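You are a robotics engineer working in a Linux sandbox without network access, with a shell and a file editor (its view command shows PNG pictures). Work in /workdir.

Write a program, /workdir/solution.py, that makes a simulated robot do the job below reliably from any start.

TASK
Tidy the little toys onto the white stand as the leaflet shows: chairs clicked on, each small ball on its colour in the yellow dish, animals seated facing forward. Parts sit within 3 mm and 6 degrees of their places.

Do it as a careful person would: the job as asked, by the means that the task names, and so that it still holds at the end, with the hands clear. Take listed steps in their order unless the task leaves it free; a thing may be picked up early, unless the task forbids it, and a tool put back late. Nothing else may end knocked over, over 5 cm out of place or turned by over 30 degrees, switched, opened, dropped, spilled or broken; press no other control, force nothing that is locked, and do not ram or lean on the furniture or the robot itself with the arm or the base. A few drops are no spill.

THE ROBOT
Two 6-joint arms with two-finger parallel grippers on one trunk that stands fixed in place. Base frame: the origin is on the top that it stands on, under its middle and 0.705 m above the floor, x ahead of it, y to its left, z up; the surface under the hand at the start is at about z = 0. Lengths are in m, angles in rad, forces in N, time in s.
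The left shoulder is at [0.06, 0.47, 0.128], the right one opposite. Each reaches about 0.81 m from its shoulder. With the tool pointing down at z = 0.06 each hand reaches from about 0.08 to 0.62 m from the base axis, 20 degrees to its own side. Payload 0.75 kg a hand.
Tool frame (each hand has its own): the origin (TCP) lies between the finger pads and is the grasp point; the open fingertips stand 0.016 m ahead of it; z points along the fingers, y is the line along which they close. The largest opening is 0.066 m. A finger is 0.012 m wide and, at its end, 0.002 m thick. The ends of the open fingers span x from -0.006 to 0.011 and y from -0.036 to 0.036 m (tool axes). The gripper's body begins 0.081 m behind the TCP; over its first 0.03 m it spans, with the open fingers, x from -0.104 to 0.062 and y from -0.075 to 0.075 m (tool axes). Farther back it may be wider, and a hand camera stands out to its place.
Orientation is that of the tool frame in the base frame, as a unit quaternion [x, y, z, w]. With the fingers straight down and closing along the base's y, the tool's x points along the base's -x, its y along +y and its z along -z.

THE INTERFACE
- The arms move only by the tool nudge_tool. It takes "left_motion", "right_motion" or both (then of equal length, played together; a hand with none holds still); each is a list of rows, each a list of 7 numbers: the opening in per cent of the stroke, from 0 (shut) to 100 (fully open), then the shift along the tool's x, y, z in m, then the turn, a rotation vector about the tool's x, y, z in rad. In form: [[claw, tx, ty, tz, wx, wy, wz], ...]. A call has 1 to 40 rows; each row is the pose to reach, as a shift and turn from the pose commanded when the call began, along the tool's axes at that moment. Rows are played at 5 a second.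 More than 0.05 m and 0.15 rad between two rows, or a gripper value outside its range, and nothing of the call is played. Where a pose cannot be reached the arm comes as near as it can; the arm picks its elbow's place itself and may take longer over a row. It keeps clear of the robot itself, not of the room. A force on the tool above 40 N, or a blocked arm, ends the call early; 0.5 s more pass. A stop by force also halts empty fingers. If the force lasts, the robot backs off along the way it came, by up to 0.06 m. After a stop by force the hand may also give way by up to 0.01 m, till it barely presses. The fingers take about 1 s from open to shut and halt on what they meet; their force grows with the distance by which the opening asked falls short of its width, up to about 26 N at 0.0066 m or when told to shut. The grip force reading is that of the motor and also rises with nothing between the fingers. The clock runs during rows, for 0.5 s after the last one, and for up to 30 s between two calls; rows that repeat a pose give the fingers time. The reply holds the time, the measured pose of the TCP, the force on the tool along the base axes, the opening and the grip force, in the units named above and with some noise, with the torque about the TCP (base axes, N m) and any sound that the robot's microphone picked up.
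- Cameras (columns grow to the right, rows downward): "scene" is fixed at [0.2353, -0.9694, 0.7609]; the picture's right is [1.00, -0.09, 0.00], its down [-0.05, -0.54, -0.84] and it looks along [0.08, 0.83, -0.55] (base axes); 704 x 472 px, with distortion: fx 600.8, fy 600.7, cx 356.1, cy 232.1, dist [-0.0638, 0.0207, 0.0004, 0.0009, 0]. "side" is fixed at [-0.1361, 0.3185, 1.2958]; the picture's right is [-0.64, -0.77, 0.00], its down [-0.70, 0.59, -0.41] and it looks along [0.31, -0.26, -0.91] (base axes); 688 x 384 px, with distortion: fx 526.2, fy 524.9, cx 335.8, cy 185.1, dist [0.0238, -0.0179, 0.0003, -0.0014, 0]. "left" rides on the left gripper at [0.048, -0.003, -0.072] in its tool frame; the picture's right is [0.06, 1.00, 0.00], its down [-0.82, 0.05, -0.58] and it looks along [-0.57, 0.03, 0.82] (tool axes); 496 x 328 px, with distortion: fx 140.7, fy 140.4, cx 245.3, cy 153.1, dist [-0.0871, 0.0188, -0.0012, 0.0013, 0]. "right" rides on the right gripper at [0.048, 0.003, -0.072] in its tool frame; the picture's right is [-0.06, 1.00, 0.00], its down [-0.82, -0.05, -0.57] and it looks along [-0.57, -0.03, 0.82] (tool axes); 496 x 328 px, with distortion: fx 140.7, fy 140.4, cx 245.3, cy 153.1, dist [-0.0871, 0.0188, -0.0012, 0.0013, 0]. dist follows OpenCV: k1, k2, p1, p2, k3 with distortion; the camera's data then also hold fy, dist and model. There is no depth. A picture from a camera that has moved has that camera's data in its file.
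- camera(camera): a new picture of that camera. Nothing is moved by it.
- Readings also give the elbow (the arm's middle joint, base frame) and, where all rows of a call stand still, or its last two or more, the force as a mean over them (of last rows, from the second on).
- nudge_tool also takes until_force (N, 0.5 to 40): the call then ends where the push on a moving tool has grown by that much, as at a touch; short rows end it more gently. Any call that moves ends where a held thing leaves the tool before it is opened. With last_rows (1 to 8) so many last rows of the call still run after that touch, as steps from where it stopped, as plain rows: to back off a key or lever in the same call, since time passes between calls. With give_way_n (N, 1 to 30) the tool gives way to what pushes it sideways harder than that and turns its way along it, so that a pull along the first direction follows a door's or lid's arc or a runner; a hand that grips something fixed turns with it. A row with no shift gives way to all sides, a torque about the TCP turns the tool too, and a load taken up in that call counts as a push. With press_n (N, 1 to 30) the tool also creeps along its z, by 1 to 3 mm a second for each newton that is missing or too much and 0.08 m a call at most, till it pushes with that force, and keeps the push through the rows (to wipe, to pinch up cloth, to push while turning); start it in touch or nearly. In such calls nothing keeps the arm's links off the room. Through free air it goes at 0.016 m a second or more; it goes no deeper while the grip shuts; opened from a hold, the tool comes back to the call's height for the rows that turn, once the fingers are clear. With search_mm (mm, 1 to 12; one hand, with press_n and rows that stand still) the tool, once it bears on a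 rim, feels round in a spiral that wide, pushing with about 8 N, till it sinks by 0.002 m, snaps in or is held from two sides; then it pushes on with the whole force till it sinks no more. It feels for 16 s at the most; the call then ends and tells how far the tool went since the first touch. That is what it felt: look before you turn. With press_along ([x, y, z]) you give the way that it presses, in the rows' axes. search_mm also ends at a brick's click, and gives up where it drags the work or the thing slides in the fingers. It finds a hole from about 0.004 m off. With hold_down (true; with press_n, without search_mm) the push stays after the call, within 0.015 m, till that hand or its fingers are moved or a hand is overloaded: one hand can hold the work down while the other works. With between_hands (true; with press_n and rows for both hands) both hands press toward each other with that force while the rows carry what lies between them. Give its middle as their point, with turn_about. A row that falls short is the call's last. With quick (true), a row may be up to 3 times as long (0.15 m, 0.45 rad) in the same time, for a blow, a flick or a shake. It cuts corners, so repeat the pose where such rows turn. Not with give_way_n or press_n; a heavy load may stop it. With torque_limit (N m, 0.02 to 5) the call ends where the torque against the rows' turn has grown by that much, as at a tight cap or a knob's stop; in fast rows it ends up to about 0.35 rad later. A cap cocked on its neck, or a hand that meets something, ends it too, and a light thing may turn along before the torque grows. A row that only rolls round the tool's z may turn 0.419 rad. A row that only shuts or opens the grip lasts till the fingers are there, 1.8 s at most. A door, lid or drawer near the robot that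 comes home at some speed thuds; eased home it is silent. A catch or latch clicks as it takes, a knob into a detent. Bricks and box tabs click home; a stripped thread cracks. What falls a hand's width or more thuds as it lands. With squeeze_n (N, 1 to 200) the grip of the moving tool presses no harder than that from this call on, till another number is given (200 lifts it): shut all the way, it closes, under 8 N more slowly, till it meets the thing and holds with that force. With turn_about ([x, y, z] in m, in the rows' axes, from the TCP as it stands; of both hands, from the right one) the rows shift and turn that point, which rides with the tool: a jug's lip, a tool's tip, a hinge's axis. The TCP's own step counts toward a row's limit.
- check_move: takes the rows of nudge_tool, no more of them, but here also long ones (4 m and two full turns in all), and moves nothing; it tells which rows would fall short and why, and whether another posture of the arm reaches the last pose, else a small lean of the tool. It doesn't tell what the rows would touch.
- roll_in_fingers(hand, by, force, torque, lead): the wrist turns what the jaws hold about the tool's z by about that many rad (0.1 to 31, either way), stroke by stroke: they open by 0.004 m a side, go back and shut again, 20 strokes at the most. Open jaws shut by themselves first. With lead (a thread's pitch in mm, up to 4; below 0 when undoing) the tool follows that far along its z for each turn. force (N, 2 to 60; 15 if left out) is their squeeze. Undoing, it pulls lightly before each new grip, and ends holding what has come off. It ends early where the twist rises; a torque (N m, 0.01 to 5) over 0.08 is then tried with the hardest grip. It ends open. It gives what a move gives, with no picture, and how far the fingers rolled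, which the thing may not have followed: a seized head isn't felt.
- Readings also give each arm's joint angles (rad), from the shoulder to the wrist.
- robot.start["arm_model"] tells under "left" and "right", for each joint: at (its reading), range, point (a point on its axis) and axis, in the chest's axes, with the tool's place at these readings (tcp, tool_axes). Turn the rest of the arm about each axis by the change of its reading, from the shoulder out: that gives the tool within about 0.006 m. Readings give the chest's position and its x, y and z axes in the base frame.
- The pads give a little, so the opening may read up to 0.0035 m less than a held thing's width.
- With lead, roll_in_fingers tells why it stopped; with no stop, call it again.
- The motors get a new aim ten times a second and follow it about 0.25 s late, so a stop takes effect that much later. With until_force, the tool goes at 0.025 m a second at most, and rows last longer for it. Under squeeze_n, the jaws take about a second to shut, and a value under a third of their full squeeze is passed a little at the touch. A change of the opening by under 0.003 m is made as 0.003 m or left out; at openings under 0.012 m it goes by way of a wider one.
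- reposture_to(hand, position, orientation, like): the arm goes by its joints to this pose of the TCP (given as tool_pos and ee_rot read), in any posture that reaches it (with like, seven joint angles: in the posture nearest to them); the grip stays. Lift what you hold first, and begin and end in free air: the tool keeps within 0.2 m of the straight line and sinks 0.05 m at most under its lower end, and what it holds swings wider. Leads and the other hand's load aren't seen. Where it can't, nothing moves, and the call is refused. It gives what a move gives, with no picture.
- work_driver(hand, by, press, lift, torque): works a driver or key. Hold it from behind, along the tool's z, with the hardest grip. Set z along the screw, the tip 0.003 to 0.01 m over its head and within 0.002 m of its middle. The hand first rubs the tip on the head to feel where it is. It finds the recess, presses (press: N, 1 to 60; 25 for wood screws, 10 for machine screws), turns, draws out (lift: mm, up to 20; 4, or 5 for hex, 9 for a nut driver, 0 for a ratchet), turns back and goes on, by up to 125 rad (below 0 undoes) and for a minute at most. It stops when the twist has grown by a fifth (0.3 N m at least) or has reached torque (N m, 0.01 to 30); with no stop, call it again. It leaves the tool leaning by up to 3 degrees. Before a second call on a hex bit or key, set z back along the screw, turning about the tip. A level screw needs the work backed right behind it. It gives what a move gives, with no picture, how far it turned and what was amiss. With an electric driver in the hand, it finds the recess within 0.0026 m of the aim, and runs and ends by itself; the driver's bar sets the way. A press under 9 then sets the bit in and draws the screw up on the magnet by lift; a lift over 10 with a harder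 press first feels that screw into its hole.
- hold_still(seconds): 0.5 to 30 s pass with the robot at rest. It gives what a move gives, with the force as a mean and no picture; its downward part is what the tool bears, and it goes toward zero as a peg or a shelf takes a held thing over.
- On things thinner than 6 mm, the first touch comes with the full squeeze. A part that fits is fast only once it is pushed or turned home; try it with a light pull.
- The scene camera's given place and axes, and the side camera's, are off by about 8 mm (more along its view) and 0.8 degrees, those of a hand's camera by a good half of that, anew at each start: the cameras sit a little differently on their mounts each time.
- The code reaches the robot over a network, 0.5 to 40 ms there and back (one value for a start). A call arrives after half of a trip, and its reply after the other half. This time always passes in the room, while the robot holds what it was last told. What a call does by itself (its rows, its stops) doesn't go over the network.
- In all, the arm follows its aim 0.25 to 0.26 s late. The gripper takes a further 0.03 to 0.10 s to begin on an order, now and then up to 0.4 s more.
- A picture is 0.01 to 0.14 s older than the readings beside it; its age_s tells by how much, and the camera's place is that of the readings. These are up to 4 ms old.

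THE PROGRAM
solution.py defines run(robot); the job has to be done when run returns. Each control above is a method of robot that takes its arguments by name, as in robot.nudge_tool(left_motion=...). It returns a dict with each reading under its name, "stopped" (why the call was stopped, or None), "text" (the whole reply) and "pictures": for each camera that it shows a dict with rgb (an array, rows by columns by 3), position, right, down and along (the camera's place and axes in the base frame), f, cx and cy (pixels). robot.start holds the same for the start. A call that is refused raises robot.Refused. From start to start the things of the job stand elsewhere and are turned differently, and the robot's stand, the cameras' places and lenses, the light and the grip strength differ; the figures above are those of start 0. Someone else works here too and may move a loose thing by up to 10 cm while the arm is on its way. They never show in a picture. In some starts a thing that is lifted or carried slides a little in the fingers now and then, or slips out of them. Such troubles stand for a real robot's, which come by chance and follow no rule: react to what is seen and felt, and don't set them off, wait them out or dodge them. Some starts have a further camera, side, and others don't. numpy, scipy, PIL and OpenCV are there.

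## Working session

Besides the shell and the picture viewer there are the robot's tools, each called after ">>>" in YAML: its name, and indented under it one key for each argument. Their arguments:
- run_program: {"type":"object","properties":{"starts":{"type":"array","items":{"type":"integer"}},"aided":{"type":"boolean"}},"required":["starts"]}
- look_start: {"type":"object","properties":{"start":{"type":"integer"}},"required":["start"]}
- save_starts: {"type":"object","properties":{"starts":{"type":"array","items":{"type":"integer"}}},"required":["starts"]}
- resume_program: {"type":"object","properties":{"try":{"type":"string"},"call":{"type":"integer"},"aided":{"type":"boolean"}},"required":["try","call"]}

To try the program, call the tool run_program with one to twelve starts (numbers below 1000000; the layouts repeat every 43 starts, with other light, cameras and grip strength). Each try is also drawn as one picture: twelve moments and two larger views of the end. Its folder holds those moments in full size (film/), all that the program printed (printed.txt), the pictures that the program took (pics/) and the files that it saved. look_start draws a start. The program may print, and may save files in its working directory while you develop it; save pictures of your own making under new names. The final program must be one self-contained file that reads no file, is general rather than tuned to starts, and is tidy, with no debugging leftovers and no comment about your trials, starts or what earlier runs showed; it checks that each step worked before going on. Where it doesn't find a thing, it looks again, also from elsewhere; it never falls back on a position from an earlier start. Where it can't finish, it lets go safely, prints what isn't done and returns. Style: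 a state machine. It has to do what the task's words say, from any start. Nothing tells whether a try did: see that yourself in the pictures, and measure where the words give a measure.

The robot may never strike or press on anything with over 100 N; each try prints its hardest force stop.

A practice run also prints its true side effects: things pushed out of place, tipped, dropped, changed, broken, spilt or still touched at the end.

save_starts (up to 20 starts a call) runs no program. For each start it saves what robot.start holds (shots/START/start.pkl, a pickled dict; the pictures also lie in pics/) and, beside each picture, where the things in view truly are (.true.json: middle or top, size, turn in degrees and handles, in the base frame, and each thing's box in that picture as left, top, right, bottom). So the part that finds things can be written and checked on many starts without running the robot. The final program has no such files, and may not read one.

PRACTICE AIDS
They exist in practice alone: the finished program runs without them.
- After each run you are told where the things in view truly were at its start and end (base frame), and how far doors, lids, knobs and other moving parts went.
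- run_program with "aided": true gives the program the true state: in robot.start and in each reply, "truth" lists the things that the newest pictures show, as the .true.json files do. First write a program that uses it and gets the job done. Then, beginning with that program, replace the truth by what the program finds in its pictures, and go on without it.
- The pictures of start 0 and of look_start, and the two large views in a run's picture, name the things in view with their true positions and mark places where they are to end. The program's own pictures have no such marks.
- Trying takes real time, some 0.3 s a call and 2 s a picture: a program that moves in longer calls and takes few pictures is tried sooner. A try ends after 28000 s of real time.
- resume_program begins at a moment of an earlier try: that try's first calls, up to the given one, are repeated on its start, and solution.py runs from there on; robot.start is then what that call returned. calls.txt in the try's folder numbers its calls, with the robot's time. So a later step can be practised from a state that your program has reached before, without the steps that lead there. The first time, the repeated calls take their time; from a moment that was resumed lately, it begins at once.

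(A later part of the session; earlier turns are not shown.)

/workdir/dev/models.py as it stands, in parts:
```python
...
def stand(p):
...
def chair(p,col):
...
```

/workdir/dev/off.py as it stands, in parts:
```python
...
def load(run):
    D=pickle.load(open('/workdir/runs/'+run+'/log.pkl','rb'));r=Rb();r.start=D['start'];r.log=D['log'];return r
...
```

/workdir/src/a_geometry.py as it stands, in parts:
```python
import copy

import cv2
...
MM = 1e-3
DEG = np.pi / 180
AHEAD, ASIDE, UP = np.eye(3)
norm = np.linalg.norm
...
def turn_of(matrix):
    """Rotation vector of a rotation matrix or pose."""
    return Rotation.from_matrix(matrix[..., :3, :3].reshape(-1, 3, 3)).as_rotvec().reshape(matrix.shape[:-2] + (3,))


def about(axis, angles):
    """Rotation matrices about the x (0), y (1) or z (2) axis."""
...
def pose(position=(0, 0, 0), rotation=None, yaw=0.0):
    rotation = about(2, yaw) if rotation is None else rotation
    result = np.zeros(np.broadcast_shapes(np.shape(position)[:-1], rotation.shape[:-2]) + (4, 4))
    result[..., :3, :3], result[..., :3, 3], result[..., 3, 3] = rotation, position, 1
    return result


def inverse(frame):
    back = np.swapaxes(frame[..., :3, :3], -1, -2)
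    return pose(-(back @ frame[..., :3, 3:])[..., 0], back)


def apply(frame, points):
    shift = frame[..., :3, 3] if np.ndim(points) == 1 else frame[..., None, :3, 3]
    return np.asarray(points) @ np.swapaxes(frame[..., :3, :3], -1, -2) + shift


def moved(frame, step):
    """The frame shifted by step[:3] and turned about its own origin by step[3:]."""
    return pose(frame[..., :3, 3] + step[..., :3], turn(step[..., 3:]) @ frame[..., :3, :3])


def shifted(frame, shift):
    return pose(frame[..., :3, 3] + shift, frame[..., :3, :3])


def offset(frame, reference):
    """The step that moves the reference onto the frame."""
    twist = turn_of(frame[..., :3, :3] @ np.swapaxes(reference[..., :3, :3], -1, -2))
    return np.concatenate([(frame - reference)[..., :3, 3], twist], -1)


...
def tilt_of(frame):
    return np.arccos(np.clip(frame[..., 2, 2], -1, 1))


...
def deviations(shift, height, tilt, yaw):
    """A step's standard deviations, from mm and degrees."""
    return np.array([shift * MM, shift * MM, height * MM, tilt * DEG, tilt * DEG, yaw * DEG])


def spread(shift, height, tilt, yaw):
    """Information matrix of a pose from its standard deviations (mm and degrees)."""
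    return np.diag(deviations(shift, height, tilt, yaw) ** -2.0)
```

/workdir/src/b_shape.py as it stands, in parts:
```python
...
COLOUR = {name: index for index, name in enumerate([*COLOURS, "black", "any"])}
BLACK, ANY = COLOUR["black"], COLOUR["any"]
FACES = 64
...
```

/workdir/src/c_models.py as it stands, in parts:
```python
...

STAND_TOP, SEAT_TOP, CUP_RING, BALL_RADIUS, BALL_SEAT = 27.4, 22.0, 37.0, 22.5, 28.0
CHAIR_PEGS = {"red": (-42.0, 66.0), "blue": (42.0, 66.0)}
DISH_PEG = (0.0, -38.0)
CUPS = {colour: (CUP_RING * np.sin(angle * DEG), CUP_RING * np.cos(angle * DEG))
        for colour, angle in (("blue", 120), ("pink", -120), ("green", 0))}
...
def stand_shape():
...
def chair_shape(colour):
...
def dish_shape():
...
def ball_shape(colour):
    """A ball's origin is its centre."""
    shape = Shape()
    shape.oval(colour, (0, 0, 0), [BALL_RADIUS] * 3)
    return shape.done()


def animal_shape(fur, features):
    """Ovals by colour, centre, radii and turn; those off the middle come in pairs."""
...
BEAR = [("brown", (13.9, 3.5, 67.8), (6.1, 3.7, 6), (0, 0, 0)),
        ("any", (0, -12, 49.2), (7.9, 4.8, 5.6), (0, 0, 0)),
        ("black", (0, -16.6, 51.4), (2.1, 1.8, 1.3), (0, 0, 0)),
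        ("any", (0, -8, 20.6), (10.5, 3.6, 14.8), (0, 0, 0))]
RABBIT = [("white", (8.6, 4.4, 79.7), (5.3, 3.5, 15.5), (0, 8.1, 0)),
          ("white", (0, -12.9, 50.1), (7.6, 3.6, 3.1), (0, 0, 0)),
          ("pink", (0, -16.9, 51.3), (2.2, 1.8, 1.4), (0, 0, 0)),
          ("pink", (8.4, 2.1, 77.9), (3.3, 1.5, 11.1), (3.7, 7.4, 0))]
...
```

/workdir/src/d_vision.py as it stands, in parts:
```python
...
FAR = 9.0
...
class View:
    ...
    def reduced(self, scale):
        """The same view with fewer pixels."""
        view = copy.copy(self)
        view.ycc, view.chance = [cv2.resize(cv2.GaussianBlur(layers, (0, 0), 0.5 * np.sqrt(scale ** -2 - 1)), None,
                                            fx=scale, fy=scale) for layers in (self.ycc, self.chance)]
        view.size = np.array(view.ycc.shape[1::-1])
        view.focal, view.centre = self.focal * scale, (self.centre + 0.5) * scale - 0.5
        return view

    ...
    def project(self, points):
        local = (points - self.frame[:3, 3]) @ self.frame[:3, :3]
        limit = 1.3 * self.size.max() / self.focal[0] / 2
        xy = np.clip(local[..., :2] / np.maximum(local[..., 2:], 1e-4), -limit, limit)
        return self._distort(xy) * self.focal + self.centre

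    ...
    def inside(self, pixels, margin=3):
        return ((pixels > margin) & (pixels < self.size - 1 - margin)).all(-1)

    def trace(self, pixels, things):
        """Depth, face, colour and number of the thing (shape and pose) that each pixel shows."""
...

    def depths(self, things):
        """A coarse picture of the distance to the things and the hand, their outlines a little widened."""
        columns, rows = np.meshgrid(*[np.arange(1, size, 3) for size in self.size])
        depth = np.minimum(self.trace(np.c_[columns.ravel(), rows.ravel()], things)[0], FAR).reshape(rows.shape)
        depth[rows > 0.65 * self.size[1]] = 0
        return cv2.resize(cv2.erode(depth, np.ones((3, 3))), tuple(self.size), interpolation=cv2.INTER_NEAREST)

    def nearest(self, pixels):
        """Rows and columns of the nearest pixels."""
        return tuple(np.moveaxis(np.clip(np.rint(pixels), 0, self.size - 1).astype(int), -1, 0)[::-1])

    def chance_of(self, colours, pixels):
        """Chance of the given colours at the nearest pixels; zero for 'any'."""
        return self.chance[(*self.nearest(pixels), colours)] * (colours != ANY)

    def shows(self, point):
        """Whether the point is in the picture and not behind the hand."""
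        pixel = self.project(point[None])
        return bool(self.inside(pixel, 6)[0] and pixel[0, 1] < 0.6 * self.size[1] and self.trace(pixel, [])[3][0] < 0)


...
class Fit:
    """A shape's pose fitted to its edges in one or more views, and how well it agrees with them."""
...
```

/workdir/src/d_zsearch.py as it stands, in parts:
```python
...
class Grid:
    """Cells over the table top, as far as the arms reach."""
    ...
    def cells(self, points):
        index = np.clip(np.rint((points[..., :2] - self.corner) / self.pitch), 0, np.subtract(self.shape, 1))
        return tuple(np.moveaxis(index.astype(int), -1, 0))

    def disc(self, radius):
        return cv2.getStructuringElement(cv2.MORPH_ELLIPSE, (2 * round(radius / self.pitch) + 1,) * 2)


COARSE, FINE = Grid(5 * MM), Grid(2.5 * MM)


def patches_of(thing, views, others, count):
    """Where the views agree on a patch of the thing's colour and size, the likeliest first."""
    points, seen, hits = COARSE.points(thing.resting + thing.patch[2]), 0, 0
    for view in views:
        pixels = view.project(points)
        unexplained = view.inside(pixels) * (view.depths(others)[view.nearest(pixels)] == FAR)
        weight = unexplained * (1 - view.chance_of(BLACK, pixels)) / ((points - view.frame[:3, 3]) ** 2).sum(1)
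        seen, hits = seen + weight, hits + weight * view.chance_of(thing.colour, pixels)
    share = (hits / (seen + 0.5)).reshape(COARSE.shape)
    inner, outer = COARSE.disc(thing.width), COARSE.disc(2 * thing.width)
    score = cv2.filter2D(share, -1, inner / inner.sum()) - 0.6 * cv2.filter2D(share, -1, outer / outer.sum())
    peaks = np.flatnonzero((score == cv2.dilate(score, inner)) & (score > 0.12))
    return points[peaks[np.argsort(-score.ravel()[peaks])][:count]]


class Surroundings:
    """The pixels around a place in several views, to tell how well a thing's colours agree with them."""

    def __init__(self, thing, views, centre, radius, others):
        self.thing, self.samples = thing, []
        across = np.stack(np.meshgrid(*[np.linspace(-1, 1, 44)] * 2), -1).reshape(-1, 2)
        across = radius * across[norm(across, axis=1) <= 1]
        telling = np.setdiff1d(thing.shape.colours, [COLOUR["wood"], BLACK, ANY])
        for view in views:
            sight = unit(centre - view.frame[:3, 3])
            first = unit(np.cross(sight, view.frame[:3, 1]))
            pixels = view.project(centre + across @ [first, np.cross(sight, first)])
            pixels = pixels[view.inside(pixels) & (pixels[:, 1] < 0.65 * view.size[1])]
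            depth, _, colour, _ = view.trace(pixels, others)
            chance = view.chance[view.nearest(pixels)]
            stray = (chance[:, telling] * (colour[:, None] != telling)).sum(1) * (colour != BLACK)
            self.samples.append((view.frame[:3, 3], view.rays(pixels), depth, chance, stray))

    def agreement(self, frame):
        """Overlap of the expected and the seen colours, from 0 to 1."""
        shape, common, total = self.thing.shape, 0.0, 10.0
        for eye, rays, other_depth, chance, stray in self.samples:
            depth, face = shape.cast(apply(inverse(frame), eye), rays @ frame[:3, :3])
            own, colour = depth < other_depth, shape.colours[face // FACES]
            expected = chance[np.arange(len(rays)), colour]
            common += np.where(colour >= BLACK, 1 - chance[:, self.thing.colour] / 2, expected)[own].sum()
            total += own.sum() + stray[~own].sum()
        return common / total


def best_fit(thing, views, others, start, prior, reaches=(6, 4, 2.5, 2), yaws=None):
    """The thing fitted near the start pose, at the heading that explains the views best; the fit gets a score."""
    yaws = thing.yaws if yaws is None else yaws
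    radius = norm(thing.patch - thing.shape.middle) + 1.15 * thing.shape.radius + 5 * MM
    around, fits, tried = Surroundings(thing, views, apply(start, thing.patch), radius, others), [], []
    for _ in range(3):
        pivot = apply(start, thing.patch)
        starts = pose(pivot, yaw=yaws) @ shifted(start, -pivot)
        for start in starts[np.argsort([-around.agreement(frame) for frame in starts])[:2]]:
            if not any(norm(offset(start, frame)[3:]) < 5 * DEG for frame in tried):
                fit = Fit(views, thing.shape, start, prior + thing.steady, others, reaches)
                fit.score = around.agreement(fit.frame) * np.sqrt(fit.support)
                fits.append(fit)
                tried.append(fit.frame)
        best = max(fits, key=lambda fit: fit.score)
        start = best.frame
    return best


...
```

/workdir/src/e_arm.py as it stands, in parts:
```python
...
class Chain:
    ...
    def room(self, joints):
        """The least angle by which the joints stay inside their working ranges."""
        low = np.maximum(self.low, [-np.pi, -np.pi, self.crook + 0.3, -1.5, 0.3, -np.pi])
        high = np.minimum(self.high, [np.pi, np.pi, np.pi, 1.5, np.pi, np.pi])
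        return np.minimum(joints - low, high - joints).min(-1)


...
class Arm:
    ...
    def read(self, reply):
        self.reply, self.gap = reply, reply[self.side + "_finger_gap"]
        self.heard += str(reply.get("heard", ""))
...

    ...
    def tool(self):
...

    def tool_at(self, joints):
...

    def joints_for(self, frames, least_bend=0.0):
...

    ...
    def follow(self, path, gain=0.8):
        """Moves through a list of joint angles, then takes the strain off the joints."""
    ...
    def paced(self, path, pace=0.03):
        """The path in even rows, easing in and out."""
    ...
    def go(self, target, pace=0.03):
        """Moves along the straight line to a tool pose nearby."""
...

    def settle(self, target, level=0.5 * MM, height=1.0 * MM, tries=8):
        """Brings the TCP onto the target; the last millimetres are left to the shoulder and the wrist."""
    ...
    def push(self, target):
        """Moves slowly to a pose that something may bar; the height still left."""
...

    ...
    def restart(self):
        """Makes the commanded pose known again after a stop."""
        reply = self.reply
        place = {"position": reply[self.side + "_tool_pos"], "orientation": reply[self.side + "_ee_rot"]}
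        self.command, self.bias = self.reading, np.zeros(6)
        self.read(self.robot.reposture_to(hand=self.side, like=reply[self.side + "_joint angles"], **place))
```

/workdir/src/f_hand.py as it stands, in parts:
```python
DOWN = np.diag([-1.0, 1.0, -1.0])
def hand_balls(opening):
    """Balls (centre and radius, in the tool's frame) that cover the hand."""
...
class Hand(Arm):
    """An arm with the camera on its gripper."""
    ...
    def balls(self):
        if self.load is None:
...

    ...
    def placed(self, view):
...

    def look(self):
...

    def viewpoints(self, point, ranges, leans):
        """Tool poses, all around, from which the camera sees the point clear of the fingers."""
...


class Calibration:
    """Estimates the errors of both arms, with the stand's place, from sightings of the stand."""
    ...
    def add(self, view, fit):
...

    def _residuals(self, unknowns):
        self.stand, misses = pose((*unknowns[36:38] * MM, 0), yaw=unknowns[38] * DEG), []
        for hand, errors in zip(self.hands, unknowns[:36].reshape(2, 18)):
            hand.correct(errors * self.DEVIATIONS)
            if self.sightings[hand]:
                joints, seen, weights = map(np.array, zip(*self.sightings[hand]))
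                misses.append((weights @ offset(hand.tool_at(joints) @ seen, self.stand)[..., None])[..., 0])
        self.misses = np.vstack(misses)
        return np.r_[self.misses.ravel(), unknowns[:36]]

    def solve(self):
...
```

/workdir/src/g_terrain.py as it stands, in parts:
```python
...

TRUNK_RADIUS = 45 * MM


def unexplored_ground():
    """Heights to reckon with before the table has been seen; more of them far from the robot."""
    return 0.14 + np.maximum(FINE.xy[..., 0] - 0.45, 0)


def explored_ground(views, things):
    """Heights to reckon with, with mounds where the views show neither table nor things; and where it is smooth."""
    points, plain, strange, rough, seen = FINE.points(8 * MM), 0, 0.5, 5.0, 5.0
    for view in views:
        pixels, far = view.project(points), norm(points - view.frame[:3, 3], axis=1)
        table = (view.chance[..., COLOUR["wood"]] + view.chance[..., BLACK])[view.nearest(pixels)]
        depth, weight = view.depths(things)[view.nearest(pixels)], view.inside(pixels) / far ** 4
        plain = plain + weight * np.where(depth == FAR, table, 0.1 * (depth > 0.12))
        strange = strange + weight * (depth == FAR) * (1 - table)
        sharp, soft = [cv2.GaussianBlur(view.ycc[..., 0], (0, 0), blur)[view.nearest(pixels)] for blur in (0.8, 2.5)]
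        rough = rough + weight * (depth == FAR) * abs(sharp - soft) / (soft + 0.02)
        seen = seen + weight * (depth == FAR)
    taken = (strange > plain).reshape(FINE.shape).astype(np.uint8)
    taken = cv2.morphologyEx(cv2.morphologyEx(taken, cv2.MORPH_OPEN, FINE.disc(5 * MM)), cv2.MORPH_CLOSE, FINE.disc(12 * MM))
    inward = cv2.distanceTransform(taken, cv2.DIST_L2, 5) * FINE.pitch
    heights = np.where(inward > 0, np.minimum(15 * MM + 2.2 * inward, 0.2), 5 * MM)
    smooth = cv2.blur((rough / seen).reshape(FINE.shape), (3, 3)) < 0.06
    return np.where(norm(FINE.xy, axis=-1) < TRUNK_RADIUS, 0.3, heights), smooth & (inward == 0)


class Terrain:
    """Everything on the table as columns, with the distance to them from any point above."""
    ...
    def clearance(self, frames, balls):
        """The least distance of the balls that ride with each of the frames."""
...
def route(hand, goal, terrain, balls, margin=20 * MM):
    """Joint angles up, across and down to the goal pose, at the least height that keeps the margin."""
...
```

```bash
cd /workdir && cp -r src src_v14 && python - <<'E'
def sub(path,*pairs):
    s=open(path).read()
    for a,b in pairs:
        assert s.count(a)==1,(path,a,s.count(a))
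        s=s.replace(a,b)
    open(path,'w').write(s)

open('src/b_shape.py','a').write('''

class Assembly:
    """Shapes at their places on the first of them, taken as one shape."""

    def __init__(self, base, pieces):
        self.middle, self.radius, self.pieces = base.middle, base.radius, [(base, np.zeros(3)), *pieces]
        self.colours = np.concatenate([shape.colours for shape, _ in self.pieces])

    def cast(self, eye, rays):
        depth, face, first = np.inf, -1, 0
        for shape, at in self.pieces:
            far, own = shape.cast(eye - at, rays)
            depth, face = np.minimum(depth, far), np.where(far < depth, first + own, face)
            first += FACES * len(shape.colours)
        return depth, face

    def contour(self, eye):
        curves = []
        for shape, at in self.pieces:
            points, tangents, weights, plain = shape.contour(eye - at)
            curves.append((points + at, tangents, weights, plain + at))
        return [np.concatenate(column) for column in zip(*curves)]
''')
sub('src/c_models.py',("27.4, 22.0, 37.0, 22.5, 28.0","27.4, 22.0, 37.0, 22.6, 28.4"))
sub('src/d_vision.py',
('''        """The same view with fewer pixels."""
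        view = copy.copy(self)
''','''        """The same view with fewer pixels, if the scale is under one."""
        if scale > 0.95:
            return self
        view = copy.copy(self)
'''),
('''    def depths(self, things):
        """A coarse picture of the distance to the things and the hand, their outlines a little widened."""
        columns, rows = np.meshgrid(*[np.arange(1, size, 3) for size in self.size])
        depth = np.minimum(self.trace(np.c_[columns.ravel(), rows.ravel()], things)[0], FAR).reshape(rows.shape)
        depth[rows > 0.65 * self.size[1]] = 0
''','''    def depths(self, things, veiled=BLACK):
        """A coarse picture of the distance to the things, a little widened; zero on the hand and the veiled colour."""
        columns, rows = np.meshgrid(*[np.arange(1, size, 3) for size in self.size])
        depth, _, colour, _ = self.trace(np.c_[columns.ravel(), rows.ravel()], things)
        depth = np.where(np.isin(colour, (BLACK, veiled)), 0, np.minimum(depth, FAR)).reshape(rows.shape)
        depth[rows > 0.65 * self.size[1]] = 0
'''))
s=open('src/d_zsearch.py').read()
a=s.index('def patches_of');b=s.index('class Surroundings');c=s.index('def best_fit')
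s=s[:a]+'''def patches_of(thing, views, others, count, heights):
    """Where, at one of the heights, the views agree on a patch of the thing's colour and size; the likeliest first."""
    points, seen, hits = np.array([COARSE.points(height) for height in heights]), 0, 0
    for view in views:
        pixels, far = view.project(points), norm(points - view.frame[:3, 3], axis=-1)
        open_to_sight = view.inside(pixels) * (view.depths(others, thing.colour)[view.nearest(pixels)] > far - thing.width)
        weight = open_to_sight * (1 - view.chance_of(BLACK, pixels)) / far ** 2
        seen, hits = seen + weight, hits + weight * view.chance_of(thing.colour, pixels)
    inner, outer = COARSE.disc(thing.width), COARSE.disc(2 * thing.width)
    scores = np.array([cv2.filter2D(share, -1, inner / inner.sum()) - 0.6 * cv2.filter2D(share, -1, outer / outer.sum())
                       for share in (hits / (seen + 0.5)).reshape(-1, *COARSE.shape)])
    score = scores.max(0)
    peaks = np.flatnonzero((score == cv2.dilate(score, inner)) & (score > 0.12))
    peaks = peaks[np.argsort(-score.ravel()[peaks])][:count]
    return points[scores.argmax(0).ravel()[peaks], peaks]


'''+s[b:c]+'''def best_fit(thing, views, others, start, prior, reaches=(6, 4, 2.5, 2)):
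    """The thing fitted near the start pose, at the turn about its own axis that explains the views best."""
    centre = apply(start, thing.patch)
    around, fits, tried = Surroundings(thing, views, centre, thing.reach + 5 * MM, others), [], []
    views = [view.reduced(norm(view.frame[:3, 3] - centre) / view.focal[0] / thing.grain) for view in views]
    for _ in range(3):
        starts = start @ pose(thing.patch, yaw=thing.yaws) @ pose(-thing.patch)
        for start in starts[np.argsort([-around.agreement(frame) for frame in starts])[:2]]:
            if not any(norm(offset(start, frame)[3:]) < 5 * DEG for frame in tried):
                fit = Fit(views, thing.shape, start, prior + thing.steady, others, reaches)
                fit.score = around.agreement(fit.frame) * np.sqrt(fit.support)
                fits.append(fit)
                tried.append(fit.frame)
        best = max(fits, key=lambda fit: fit.score)
        start = best.frame
    return best


def nearest_views(views, place):
    return sorted([view for view in views if view.shows(place)], key=lambda view: norm(view.frame[:3, 3] - place))[:4]


def upright_fits(thing, views, others, prior, reaches=(6, 4, 2.5, 2)):
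    """Fits of the thing, standing on the table, wherever the views show a patch like it."""
    return [best_fit(thing, near, others, pose(place - thing.patch), prior, reaches)
            for place in patches_of(thing, views, others, 4, [thing.resting + thing.patch[2]])
            if (near := nearest_views(views, place))]


def tumbled_fit(thing, views, others, place):
    """The thing fitted around the place, whichever way up it lies: the likeliest poses climb by random steps."""
    around, chance = Surroundings(thing, views, place, thing.reach + 12 * MM, others), np.random.default_rng(0)
    attitudes = Rotation.from_quat(chance.normal(size=(12 * thing.turns, 4))).as_matrix()
    frames = pose(place, np.vstack([about(2, thing.yaws), attitudes]) if thing.turns > 1 else np.eye(3)[None])
    origin = pose(-thing.patch)
    scores = np.array([around.agreement(frame @ origin) for frame in frames])
    for count, size in ((24, 1.0), (16, 0.7), (10, 0.5), (6, 0.3)):
        best = np.argsort(-scores)[:count]
        frames, scores = frames[best], scores[best]
        for _ in range(20):
            steps = chance.normal(size=(len(frames), 6)) * size * deviations(5, 7, 14, 14)
            trials = moved(frames, steps)
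            gains = np.array([around.agreement(frame @ origin) for frame in trials]) - scores
            frames[gains > 0], scores = trials[gains > 0], scores + np.maximum(gains, 0)
    return likeliest([best_fit(thing, views, others, frame @ origin, spread(8, 8, 15, 15)) for frame in frames])


def tumbled_fits(thing, views, others):
    """Fits of the thing, lying anyhow and on anything, wherever the views show a patch like it."""
    return [tumbled_fit(thing, near, others, place) for place in patches_of(thing, views, others, 2, ANY_HEIGHT)
            if (near := nearest_views(views, place))]


def likeliest(fits, least=0.0):
    """The fit with the best score, or None if none exceeds the least one."""
    return max([fit for fit in fits if fit.score >= least], key=lambda fit: fit.score, default=None)
'''
s=s.replace("COARSE, FINE = Grid(5 * MM), Grid(2.5 * MM)\n","COARSE, FINE = Grid(5 * MM), Grid(2.5 * MM)\nANY_HEIGHT = np.arange(18, 100, 12) * MM\n")
open('src/d_zsearch.py','w').write(s)

sub('src/e_arm.py',
('''        """The least angle by which the joints stay inside their working ranges."""
''','''        """The least angle by which the joints stay inside their working ranges, and the elbow over the table."""
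'''),
('''        return np.minimum(joints - low, high - joints).min(-1)
''','''        outward = np.sin(joints[..., 1] + self.crook) * np.sin(joints[..., 0]) * np.sign(self.shoulder[1])
        return np.minimum(np.minimum(joints - low, high - joints).min(-1), 2 * (0.33 - outward))
'''),
('''        self.read(self.robot.reposture_to(hand=self.side, like=reply[self.side + "_joint angles"], **place))
''','''        with contextlib.suppress(self.robot.Refused):
            self.read(self.robot.reposture_to(hand=self.side, like=reply[self.side + "_joint angles"], **place))
'''))
sub('src/a_geometry.py',("import copy\n","import contextlib\nimport copy\n"))
sub('src/g_terrain.py',
('''TRUNK_RADIUS = 45 * MM
''','''OUT_OF_BOUNDS = (norm(FINE.xy, axis=-1) < 45 * MM) | (abs(FINE.xy[..., 1]) > 0.61)  # the trunk, and beside the table
'''),
("    return 0.14 + np.maximum(FINE.xy[..., 0] - 0.45, 0)\n","    return np.where(OUT_OF_BOUNDS, 0.4, 0.14 + np.maximum(FINE.xy[..., 0] - 0.45, 0))\n"),
("np.where(norm(FINE.xy, axis=-1) < TRUNK_RADIUS, 0.3, heights)","np.where(OUT_OF_BOUNDS, 0.4, heights)"))
sub('src/f_hand.py',
('''    def _residuals(self, unknowns):''','''    def is_sound(self):
        """Whether both hands have seen the stand often enough, and always at the same place."""
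        return min(map(len, self.sightings.values())) >= 4 and np.percentile(norm(self.misses, axis=1), 85) < 15

    def _residuals(self, unknowns):'''))
E
cat > src/h_parts.py <<'E'


# ---------------------------------------------------------------- the parts

PAD = np.array([3.6, 0, 16.5]) * MM  # between the middles of the fingertips' ends


class Thing:
    """Something to be found by a patch of its colour."""

    patch = np.zeros(3)  # the middle of that patch
    width = 0.0          # its radius
    resting = 3 * MM     # the usual height of the origin
    turns = 24           # headings worth trying in a search
    grain = 0.1 * MM     # the finest detail that its model has right
    steady = 0.0         # keeps a fit from turning where a turn doesn't show

    def __init__(self, name, shape, colour):
        self.name, self.shape, self.colour, self.frame = name, shape, COLOUR[colour], None
        self.yaws = np.arange(self.turns) * 2 * np.pi / self.turns
        self.reach = norm(self.patch - shape.middle) + 1.15 * shape.radius


class Stand(Thing):
    """The stand, with the given parts on their seats."""

    patch, width, resting, turns = np.array([*DISH_PEG, STAND_TOP]) * MM, 30 * MM, 0.0, 36

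    def __init__(self, parts=()):
        super().__init__("stand", Assembly(stand_shape(), [(part.shape, part.seat[:3, 3]) for part in parts]), "yellow")
        self.width = max([self.width, *[part.width for part in parts]])


class Part(Thing):
    """Something to be gripped and put on its seat, a pose on the stand."""

    pinch = np.zeros(3)  # the point that the fingers close on
    depth = 0.0          # how far the fingertips reach past it
    sink = 0.0           # how much deeper they may go once they are lined up
    gap = opening = 0.0  # between the fingers: holding it, and on the way to it
    rise = 50 * MM       # from the grip to where the fingertips are well above it
    peg = 0.0            # the height of the peg that it goes on
    crosswise = 0.0      # the cost of a grip from front to back

    def __init__(self, name, shape, colour, seat, base=None):
        super().__init__(name, shape, colour)
        self.seat, self.base = pose(np.array(seat) * MM), base
        self.seated, self.tries = False, 0
        heading, lean = [values.ravel() * DEG for values in np.meshgrid(np.arange(0, 360, 10), np.arange(-48, 49, 6))]
        self.grips = pose(self.pinch, about(2, heading) @ about(1, lean) @ DOWN) @ pose(self.depth * UP - PAD)
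        self.grip_costs = self.crosswise * np.cos(heading) ** 4
        self.points = shape.points[ConvexHull(shape.points).vertices]


class Chair(Part):
    patch, width = 20 * MM * UP, 28 * MM
    pinch, gap, opening, peg = 13 * MM * UP, 55 * MM, 66 * MM, 10.7 * MM

    def __init__(self, colour):
        super().__init__(colour + " chair", chair_shape(colour), colour, (*CHAIR_PEGS[colour], STAND_TOP))


class Dish(Part):
    patch, width = 10 * MM * UP, 60 * MM
    pinch, sink, gap, opening, rise, peg = 8 * MM * UP, 1.5 * MM, 26 * MM, 37 * MM, 40 * MM, 15.3 * MM

    def __init__(self):
        super().__init__("dish", dish_shape(), "yellow", (*DISH_PEG, STAND_TOP))


class Ball(Part):
    width, resting, turns, grain, steady = 22 * MM, 27 * MM, 1, 2.4 * MM, spread(1e3, 1e3, 1e-3, 1e-3)
    depth, gap, opening = 9 * MM, 43 * MM, 60 * MM

    def __init__(self, colour, dish):
        seat = (*np.add(DISH_PEG, CUPS[colour]), STAND_TOP + BALL_SEAT)
        super().__init__(colour + " ball", ball_shape(colour), colour, seat, dish)


class Animal(Part):
    patch, width = np.array([0, 3, 35]) * MM, 20 * MM
    pinch, depth, crosswise = np.array([0, 3.2, 53.3]) * MM, 9 * MM, 0.6
    gap, opening, rise = 34 * MM, 56 * MM, 62 * MM

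    def __init__(self, name, fur, features, chair):
        seat = chair.seat[:3, 3] / MM + (0, -3.75, SEAT_TOP)
        super().__init__(name, animal_shape(fur, features), fur, seat, chair)


def leaflet_parts():
    """The parts in the leaflet's order."""
    blue, red, dish = Chair("blue"), Chair("red"), Dish()
    return [blue, red, dish, *[Ball(colour, dish) for colour in CUPS],
            Animal("rabbit", "white", RABBIT, blue), Animal("bear", "brown", BEAR, red)]


def awkwardness(hand, frames, terrain, part, margin=1.0):
    """The cost of tool poses at a part: infinite where they are out of reach or touch something, by the margin."""
    room = np.minimum(*[hand.chain.room(hand.joints_for(shifted(frames, UP * lift))) for lift in (0, part.rise)])
    clear = terrain.clearance(frames, hand_balls(part.opening))
    lean, slant = np.pi - tilt_of(frames), abs(frames[..., 2, 1])
    cost = lean ** 2 + 3 * slant + 0.04 / np.clip(room, 0.01, 0.4) + 2 * MM / np.clip(clear, 1e-4, 15 * MM)
    fine = (room > 0.04 * margin) & (clear > (4 * margin - 2) * MM) & (lean < (66 - 10 * margin) * DEG)
    return np.where(fine & (slant < 0.5 - 0.15 * margin), cost, np.inf)
E
cat > src/j_job.py <<'E'


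# ---------------------------------------------------------------- the job

JOINT_WEIGHTS = np.array([3, 3, 3, 1.5, 1.5, 0.5])
LANES = {"left": [0.1, 0.33], "right": [-0.15]}
ROUGHLY, RESTING, IN_HAND = spread(20, 15, 6, 10), spread(10, 3, 0.5, 15), spread(4, 4, 5, 8)
SEATED, FIXED = spread(5, 0.4, 0.5, 10), spread(1, 1, 0.2, 0.6)
SURE, LIKELY = 0.52, 0.42  # scores from which on a fit is believed: anywhere, and where the thing is expected
TRIES, STOPS = 14, 25      # for each part, and in all


def is_near(frame, reference, shift, angle):
    step = offset(frame, reference)
    return norm(step[:3]) < shift * MM and norm(step[3:]) < angle * DEG


class Job:
    """A state machine: each state is a method that returns the next one."""

    def __init__(self, robot):
        self.robot = robot
        self.hands = [Hand(robot, side) for side in ("left", "right")]
        self.stand, self.parts = Stand(), leaflet_parts()
        self.ground, self.smooth = unexplored_ground(), None
        self.hand = self.part = None  # the hand at work and the part in question
        self.grip = None              # the tool's pose in that part's frame
        self.source = None            # where the part was picked up
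        self.stopover = None          # where it is to be set down, if not on its seat
        self.surveys = self.stops = self.misses = 0

    def run(self):
        state = self.survey
        while state and self.stops < 2 * STOPS:
            try:
                state = state()
            except (Stopped, self.robot.Refused):
                self.stops, state = self.stops + 1, self.recover
        missing = [part.name for part in self.parts if not part.seated]
        print("Not in place: " + ", ".join(missing) if missing else "All toys are in place.")

    # -------- what is where

    def things(self, *without):
        return [(thing.shape, thing.frame) for thing in (self.stand, *self.parts)
                if thing.frame is not None and thing not in without]

    def terrain(self, *without):
        return Terrain(self.ground, self.things(*without, *[hand.load for hand in self.hands]))

    def place_stand(self, frame):
        for part in self.parts:
            if part.seated:
                part.frame = frame @ inverse(self.stand.frame) @ part.frame
        self.stand.frame = frame

    def seat(self, part):
        return self.stand.frame @ part.seat

    def target(self, height=0.0):
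        """The tool's pose that puts its load at the height over where it is to go."""
        goal = self.seat(self.part) if self.stopover is None else self.stopover
        return shifted(goal @ inverse(self.hand.held), UP * height)

    def is_held(self):
        return self.hand.gap > 0.5 * self.part.gap

    def is_on_peg(self):
        return self.part.peg and is_near(self.hand.tool @ self.hand.held, self.seat(self.part), 7, 15)

    # -------- moving and looking

    def travel(self, goal):
        hand = self.hand
        hand.follow(hand.paced(route(hand, goal, self.terrain(), hand.balls()), 0.03 if hand.load is None else 0.015))

    def lift(self, height):
        hand = self.hand
        goal = hand.tool_at(hand.joints_for(shifted(hand.tool, UP * height), 0.3))
        hand.go(goal, 0.01 if hand.load is None else 0.005)

    def park(self, hand):
        self.hand, rest = hand, pose(hand.chain.shoulder * (1, 0.9, 0) + (0.17, 0, 0.25), DOWN)
        if not is_near(hand.tool, rest, 60, 180):
            self.travel(rest)

    def use(self, hand):
        for other in self.hands:
            if other is not hand:
                self.park(other)
        self.hand = hand

    def look_at(self, point, ranges, leans, earlier=None):
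        """A view of the point: one unlike the earlier ones, or without those one with the hand square."""
        hand = self.hand
        frames = hand.viewpoints(point, ranges, leans)
        joints = hand.joints_for(frames)
        if earlier is None:
            cost = norm(turn_of(frames[:, :3, :3] @ DOWN), axis=1)
        else:
            unlike = [norm((joints - view.joints) * JOINT_WEIGHTS, axis=1) for view in earlier]
            cost = 0.3 * norm((joints - hand.joints) * JOINT_WEIGHTS, axis=1) - np.min(unlike or [0], 0)
        free = (hand.chain.room(joints) > 0.08) & (self.terrain().clearance(frames, hand.balls()) > 22 * MM)
        if free.any():
            self.travel(frames[free][cost[free].argmin()])
        return hand.look()

    def look_around(self, point, ranges=(0.22, 0.26)):
        """Three views of the point, by the nearest free hand."""
        free = [hand for hand in self.hands if hand.load is None]
        self.use(min(free, key=lambda hand: norm(hand.chain.shoulder - point)))
        views = []
        for _ in range(3):
            views.append(self.look_at(point, ranges, (0, 18, 35), views))
        return views

    def sweep(self, hand):
        """Views of the table along lanes that run away from the robot."""
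        self.use(hand)
        return [self.look_at(np.array([x, y, 0.02]), [0.29], (0, 10, 20, 30))
                for number, y in enumerate(LANES[hand.side]) for x in (0.44, 0.29, 0.14)[::(-1) ** number]]

    def sight(self, calibration, view):
        """Calibrates with the stand, if the view shows it."""
        reaches, fit = (12, 8, 5, 3, 2), None
        view.hand.placed(view)
        if calibration.sightings[view.hand]:
            fit = Fit([view], self.stand.shape, calibration.stand, ROUGHLY, (), reaches)
        if fit is None or fit.support < 0.7:
            fit = likeliest(upright_fits(self.stand, [view], [], ROUGHLY, reaches))
        if fit and fit.support > 0.7 and fit.count > 120:
            calibration.add(view, fit)
            calibration.solve()

    def leads(self, part):
        """Places to look for the part: where it was last, then wherever a sweep shows its colour."""
        if part.frame is not None:
            yield apply(part.frame, part.patch) * (1, 1, 0) + 25 * MM * UP
        views = [view for hand in self.hands for view in self.sweep(hand)]
        places = patches_of(part, views, self.things(), 8, ANY_HEIGHT)
        yield from sorted(places, key=self.is_cluttered)[:3]

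    def is_cluttered(self, place):
        """Whether something unknown stood at the place when the table was surveyed."""
        return self.ground[FINE.cells(place)] > 20 * MM

    def sees_load(self, view):
        """Measures the part between the fingers anew, if the view shows it there."""
        hand, part = self.hand, self.part
        fit = best_fit(part, [view], self.things(part), view.tool @ hand.held, IN_HAND, (10, 6, 4, 2.5, 2))
        if fit.score > LIKELY:
            hand.held, part.frame = inverse(view.tool) @ fit.frame, fit.frame
        return fit.score > LIKELY

    def sees_stand(self, views):
        """Measures the stand anew, if it is still where it was."""
        fit = Fit(views, self.stand.shape, self.stand.frame, FIXED, self.things(self.stand), (5, 4, 2.5, 2))
        if fit.support > 0.55:
            self.place_stand(fit.frame)
        return fit.support > 0.55

    def sits_right(self, part, views, play):
        """Whether the views show the part on its seat, within the play (mm); they also tell its pose."""
        fit = best_fit(part, views, self.things(part), self.seat(part), SEATED)
        if fit.score > LIKELY:
            part.frame = fit.frame
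        return fit.score > LIKELY and is_near(fit.frame, self.seat(part), play, 1.9 * play)

    # -------- planning

    def costs(self, terrain, frames):
        """The awkwardness of each grip, for each hand, on the part at these poses."""
        tools = frames[..., None, :, :] @ self.part.grips
        return np.array([awkwardness(hand, tools, terrain, self.part) for hand in self.hands])

    def stopovers(self, terrain):
        """Upright poses on smooth, free table, as near to both arms as may be."""
        part = self.part
        room = cv2.distanceTransform((self.smooth & (terrain.heights < 6 * MM)).astype(np.uint8), cv2.DIST_L2, 5) * FINE.pitch
        far = np.max([norm(FINE.xy - hand.chain.shoulder[:2], axis=-1) for hand in self.hands], 0)
        cost = far - terrain.layers[5].clip(0, 0.09) + 9 * np.maximum(part.width + 8 * MM - room, 0)
        spots = []
        for _ in range(3):
            spots.append(FINE.xy[np.unravel_index(cost.argmin(), FINE.shape)])
            cost[norm(FINE.xy - spots[-1], axis=-1) < 50 * MM] += 1
        return np.array([pose((*spot, part.resting - 3 * MM), yaw=yaw) for spot in spots for yaw in part.yaws[::2]])

    # -------- states

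    def survey(self):
        """Calibrates both arms on the stand, and finds the parts and whatever else stands about."""
        self.surveys += 1
        if self.surveys > 4:
            return self.finish
        calibration, views = Calibration(self.hands), []
        for hand in self.hands:
            along, around = self.sweep(hand), []
            for view in along:
                if calibration.stand is None or view.shows(calibration.stand[:3, 3]):
                    self.sight(calibration, view)
            while calibration.stand is not None and len(around) < 5:
                around.append(self.look_at(apply(calibration.stand, STAND_TOP * MM * UP), (0.26, 0.3), (0, 18, 35), around))
                self.sight(calibration, around[-1])
            views += along + around
        if not calibration.is_sound():
            return self.survey
        views = [view.hand.placed(view) for view in views]
        self.stand.frame = calibration.stand
        for part in sorted(self.parts, key=lambda part: -part.width):
            fit = likeliest(upright_fits(part, views, self.things(), RESTING), SURE)
            part.frame = fit and fit.frame
        self.ground, self.smooth = explored_ground(views, self.things())
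        return self.choose

    def choose(self):
        """Turns to the first part of the leaflet that isn't seated."""
        for part in self.parts if self.stops < STOPS else ():
            if not part.seated and part.tries < TRIES and (part.base is None or part.base.seated):
                self.part, part.tries = part, part.tries + 1
                return self.find if part.frame is None else self.plan
        return self.review

    def find(self):
        """Looks for a part that isn't where it was thought to be, however it lies now."""
        part = self.part
        for place in self.leads(part):
            views, part.frame = self.look_around(place), None
            if part.base and self.sees_stand(views) and self.sits_right(part, views, 2.4):
                part.seated = True
                return self.choose
            part.frame = None
            fits = upright_fits(part, views, self.things(), RESTING) + tumbled_fits(part, views, self.things())
            for fit in fits:
                fit.score -= 0.12 * self.is_cluttered(apply(fit.frame, part.patch)) + 0.04 * (tilt_of(fit.frame) > 3 * DEG)
            if fit := likeliest(fits, LIKELY + 0.05):
                part.frame = fit.frame
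                if self.is_cluttered(apply(fit.frame, part.patch)):
                    self.ground[norm(FINE.xy - apply(fit.frame, part.patch)[:2], axis=-1) < part.reach] = 5 * MM
                return self.choose
        part.tries += 4
        return self.choose

    def find_stand(self):
        """Looks for the stand with the free hand, while the other one keeps its load."""
        carrier, self.misses = self.hand, self.misses + 1
        self.lift(40 * MM)
        self.locate_stand(self.look_around(self.stand.frame[:3, 3], (0.3, 0.34)))
        self.use(carrier)
        return self.carry

    def locate_stand(self, views):
        seated = [part for part in self.parts if part.seated]
        fit = likeliest(upright_fits(Stand(seated), views, self.things(self.stand, *seated), RESTING), LIKELY)
        if fit:
            self.place_stand(fit.frame)
            self.sees_stand(views)

    def plan(self):
        """Chooses the hand and the grip, and a stopover on the table if one grip won't do."""
        part, terrain = self.part, self.terrain(self.part)
        loose = (lambda cost: cost.min(-1, keepdims=True)) if isinstance(part, Ball) else (lambda cost: cost)
        taking, putting = self.costs(terrain, part.frame) + part.grip_costs, loose(self.costs(terrain, self.seat(part)))
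        cost, self.stopover = taking + putting, None
        if cost.min() > 2.3:
            stopovers = self.stopovers(terrain)
            between = loose(self.costs(terrain, stopovers))
            onward = (between + putting[:, None]).min((0, 2))
            both = taking[:, None] + between + onward[:, None]
            if both.min() < cost.min():
                choice = both.min((0, 2)).argmin()
                cost, self.stopover = both[:, choice], stopovers[choice]
        if not np.isfinite(cost.min()):
            part.tries += 3
            return self.find
        hand, grip = np.unravel_index(cost.argmin(), cost.shape)
        self.grip = part.grips[grip]
        self.use(self.hands[hand])
        return self.approach

    def approach(self):
        """Lowers the open hand around the part, which it watches on the way."""
        hand, part = self.hand, self.part
        hand.opening, planned = part.opening, part.frame
        self.travel(shifted(planned @ self.grip, UP * part.rise))
        for share in (0.6, 0.0, None):
            fit = best_fit(part, [hand.look()], self.things(part), part.frame, RESTING)
            if fit.score > LIKELY:
                part.frame = fit.frame
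            if fit.score <= LIKELY or not is_near(fit.frame, planned, 10, 12):
                self.lift(part.rise)
                return self.choose if fit.score > SURE else self.find
            if share is not None:
                hand.go(shifted(part.frame @ self.grip, UP * share * part.rise), 0.008)
        hand.settle(shifted(part.frame @ self.grip, -UP * part.sink), 1.2 * MM, 1 * MM, 3)
        return self.grasp

    def grasp(self):
        """Closes the fingers and lifts, unless the part is a chair that is on its peg already."""
        hand, part = self.hand, self.part
        hand.load, hand.held, hand.heard = part, inverse(hand.tool) @ part.frame, ""
        hand.held[1, 3] -= apply(hand.held, part.pinch)[1]
        self.source, self.misses = part.frame, 0
        hand.grip(0)
        if abs(hand.gap - part.gap) > 9 * MM:
            return self.let_go
        if not (isinstance(part, Chair) and self.is_on_peg()):
            self.lift(part.rise)
        return self.carry

    def carry(self):
        """Makes sure of the hold, and brings the part over where it is to go."""
        hand, part = self.hand, self.part
        if not self.is_held():
            return self.let_go
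        if isinstance(part, Chair) and self.is_on_peg():
            self.stopover = None
            return self.press
        seen, terrain = self.sees_load(hand.look()), self.terrain()
        if isinstance(part, Ball):
            grip = part.grips[self.costs(terrain, self.target() @ hand.held)[self.hands.index(hand)].argmin()]
            hand.held = pose(hand.held[:3, 3], grip[:3, :3].T)
        fit_to_go = np.isfinite(awkwardness(hand, self.target(), terrain, part, 0))
        if not fit_to_go or (self.stopover is None and (not seen or self.misses > 3 or self.stops > STOPS)):
            spots = self.stopovers(terrain)
            cost = awkwardness(hand, spots @ inverse(hand.held), terrain, part)
            self.stopover = spots[cost.argmin()] if np.isfinite(cost.min()) else self.source
        self.travel(self.target(part.rise))
        return self.lower

    def lower(self):
        """Lines the part up with its place in ever smaller steps, watching both."""
        hand, part = self.hand, self.part
        if self.stopover is not None:
            self.sees_load(hand.look())
            hand.go(self.target(10 * MM), 0.008)
            hand.push(self.target(-3 * MM))
            return self.release
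        for height in part.peg + np.array([5, 2] if part.peg else [7, 2.5, 0.4]) * MM:
            view, planned = hand.look(), self.target()
            if not self.is_held():
                return self.let_go
            if not self.sees_load(view) or not is_near(self.target(), planned, 20, 15):
                return self.retry
            if not self.sees_stand([view]):
                return self.find_stand
            if self.target(height)[2, 3] < hand.tool[2, 3] - 5 * MM:
                hand.go(self.target(height), 0.008)
            hand.settle(self.target(height), 0.6 * MM, 0.8 * MM)
        return self.press if part.peg else self.release

    def press(self):
        """Pushes the part down its peg; a chair ever harder, till it is heard to snap on."""
        hand, part = self.hand, self.part
        hand.push(self.target(-4 * MM))
        if not self.is_on_peg():
            return self.retry
        if isinstance(part, Chair):
            for depth in np.arange(9, 55, 5) * MM:
                if "snap" in hand.heard or hand.force[2] > 32:
                    break
                hand.push(self.target(-depth))
            part.seated = "snap" in hand.heard or is_near(hand.tool, self.target(), 3, 6)
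        return self.release

    def retry(self):
        """Rises to line the part up anew."""
        self.misses += 1
        self.lift(15 * MM)
        return self.carry

    def release(self):
        """Opens the fingers, rises and checks how the part sits."""
        hand, part = self.hand, self.part
        hand.grip(0, 2)
        part.frame, hand.load = hand.tool @ hand.held, None
        hand.grip(part.opening)
        self.lift(part.rise)
        if self.stopover is None:
            views = [hand.look()]
            self.sees_stand(views)
            right = self.sits_right(part, views, 2.0)
            part.seated = part.seated if isinstance(part, Chair) else right
        return self.choose

    def let_go(self):
        """Gives up a hold that has failed."""
        hand, part = self.hand, self.part
        part.frame, hand.load = hand.tool @ hand.held, None
        hand.grip(part.opening)
        self.lift(50 * MM)
        return self.find

    def recover(self):
        """Goes on after a move was stopped."""
        self.hand.restart()
        if self.smooth is None:
            self.lift(30 * MM)
            return self.survey
        if self.part.seated and self.hand.load:
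            return self.release
        for hand in self.hands:
            if hand.load:
                self.use(hand)
                self.misses += 1
                return self.carry
        self.lift(40 * MM)
        return self.choose

    def review(self):
        """Looks over the parts that lie loose on their seats."""
        views = self.look_around(apply(self.stand.frame, 50 * MM * UP))
        if not self.sees_stand(views):
            self.locate_stand(views)
        loose = [part for part in self.parts if part.seated and not part.peg]
        amiss = [part for part in loose if not self.sits_right(part, views, 2.5)]
        for part in amiss:
            part.seated = False
        return self.choose if amiss else self.finish

    def finish(self):
        """Takes the hands away."""
        for hand in self.hands:
            self.park(hand)


def run(robot):
    Job(robot).run()
E
```

```text
(no output)
```

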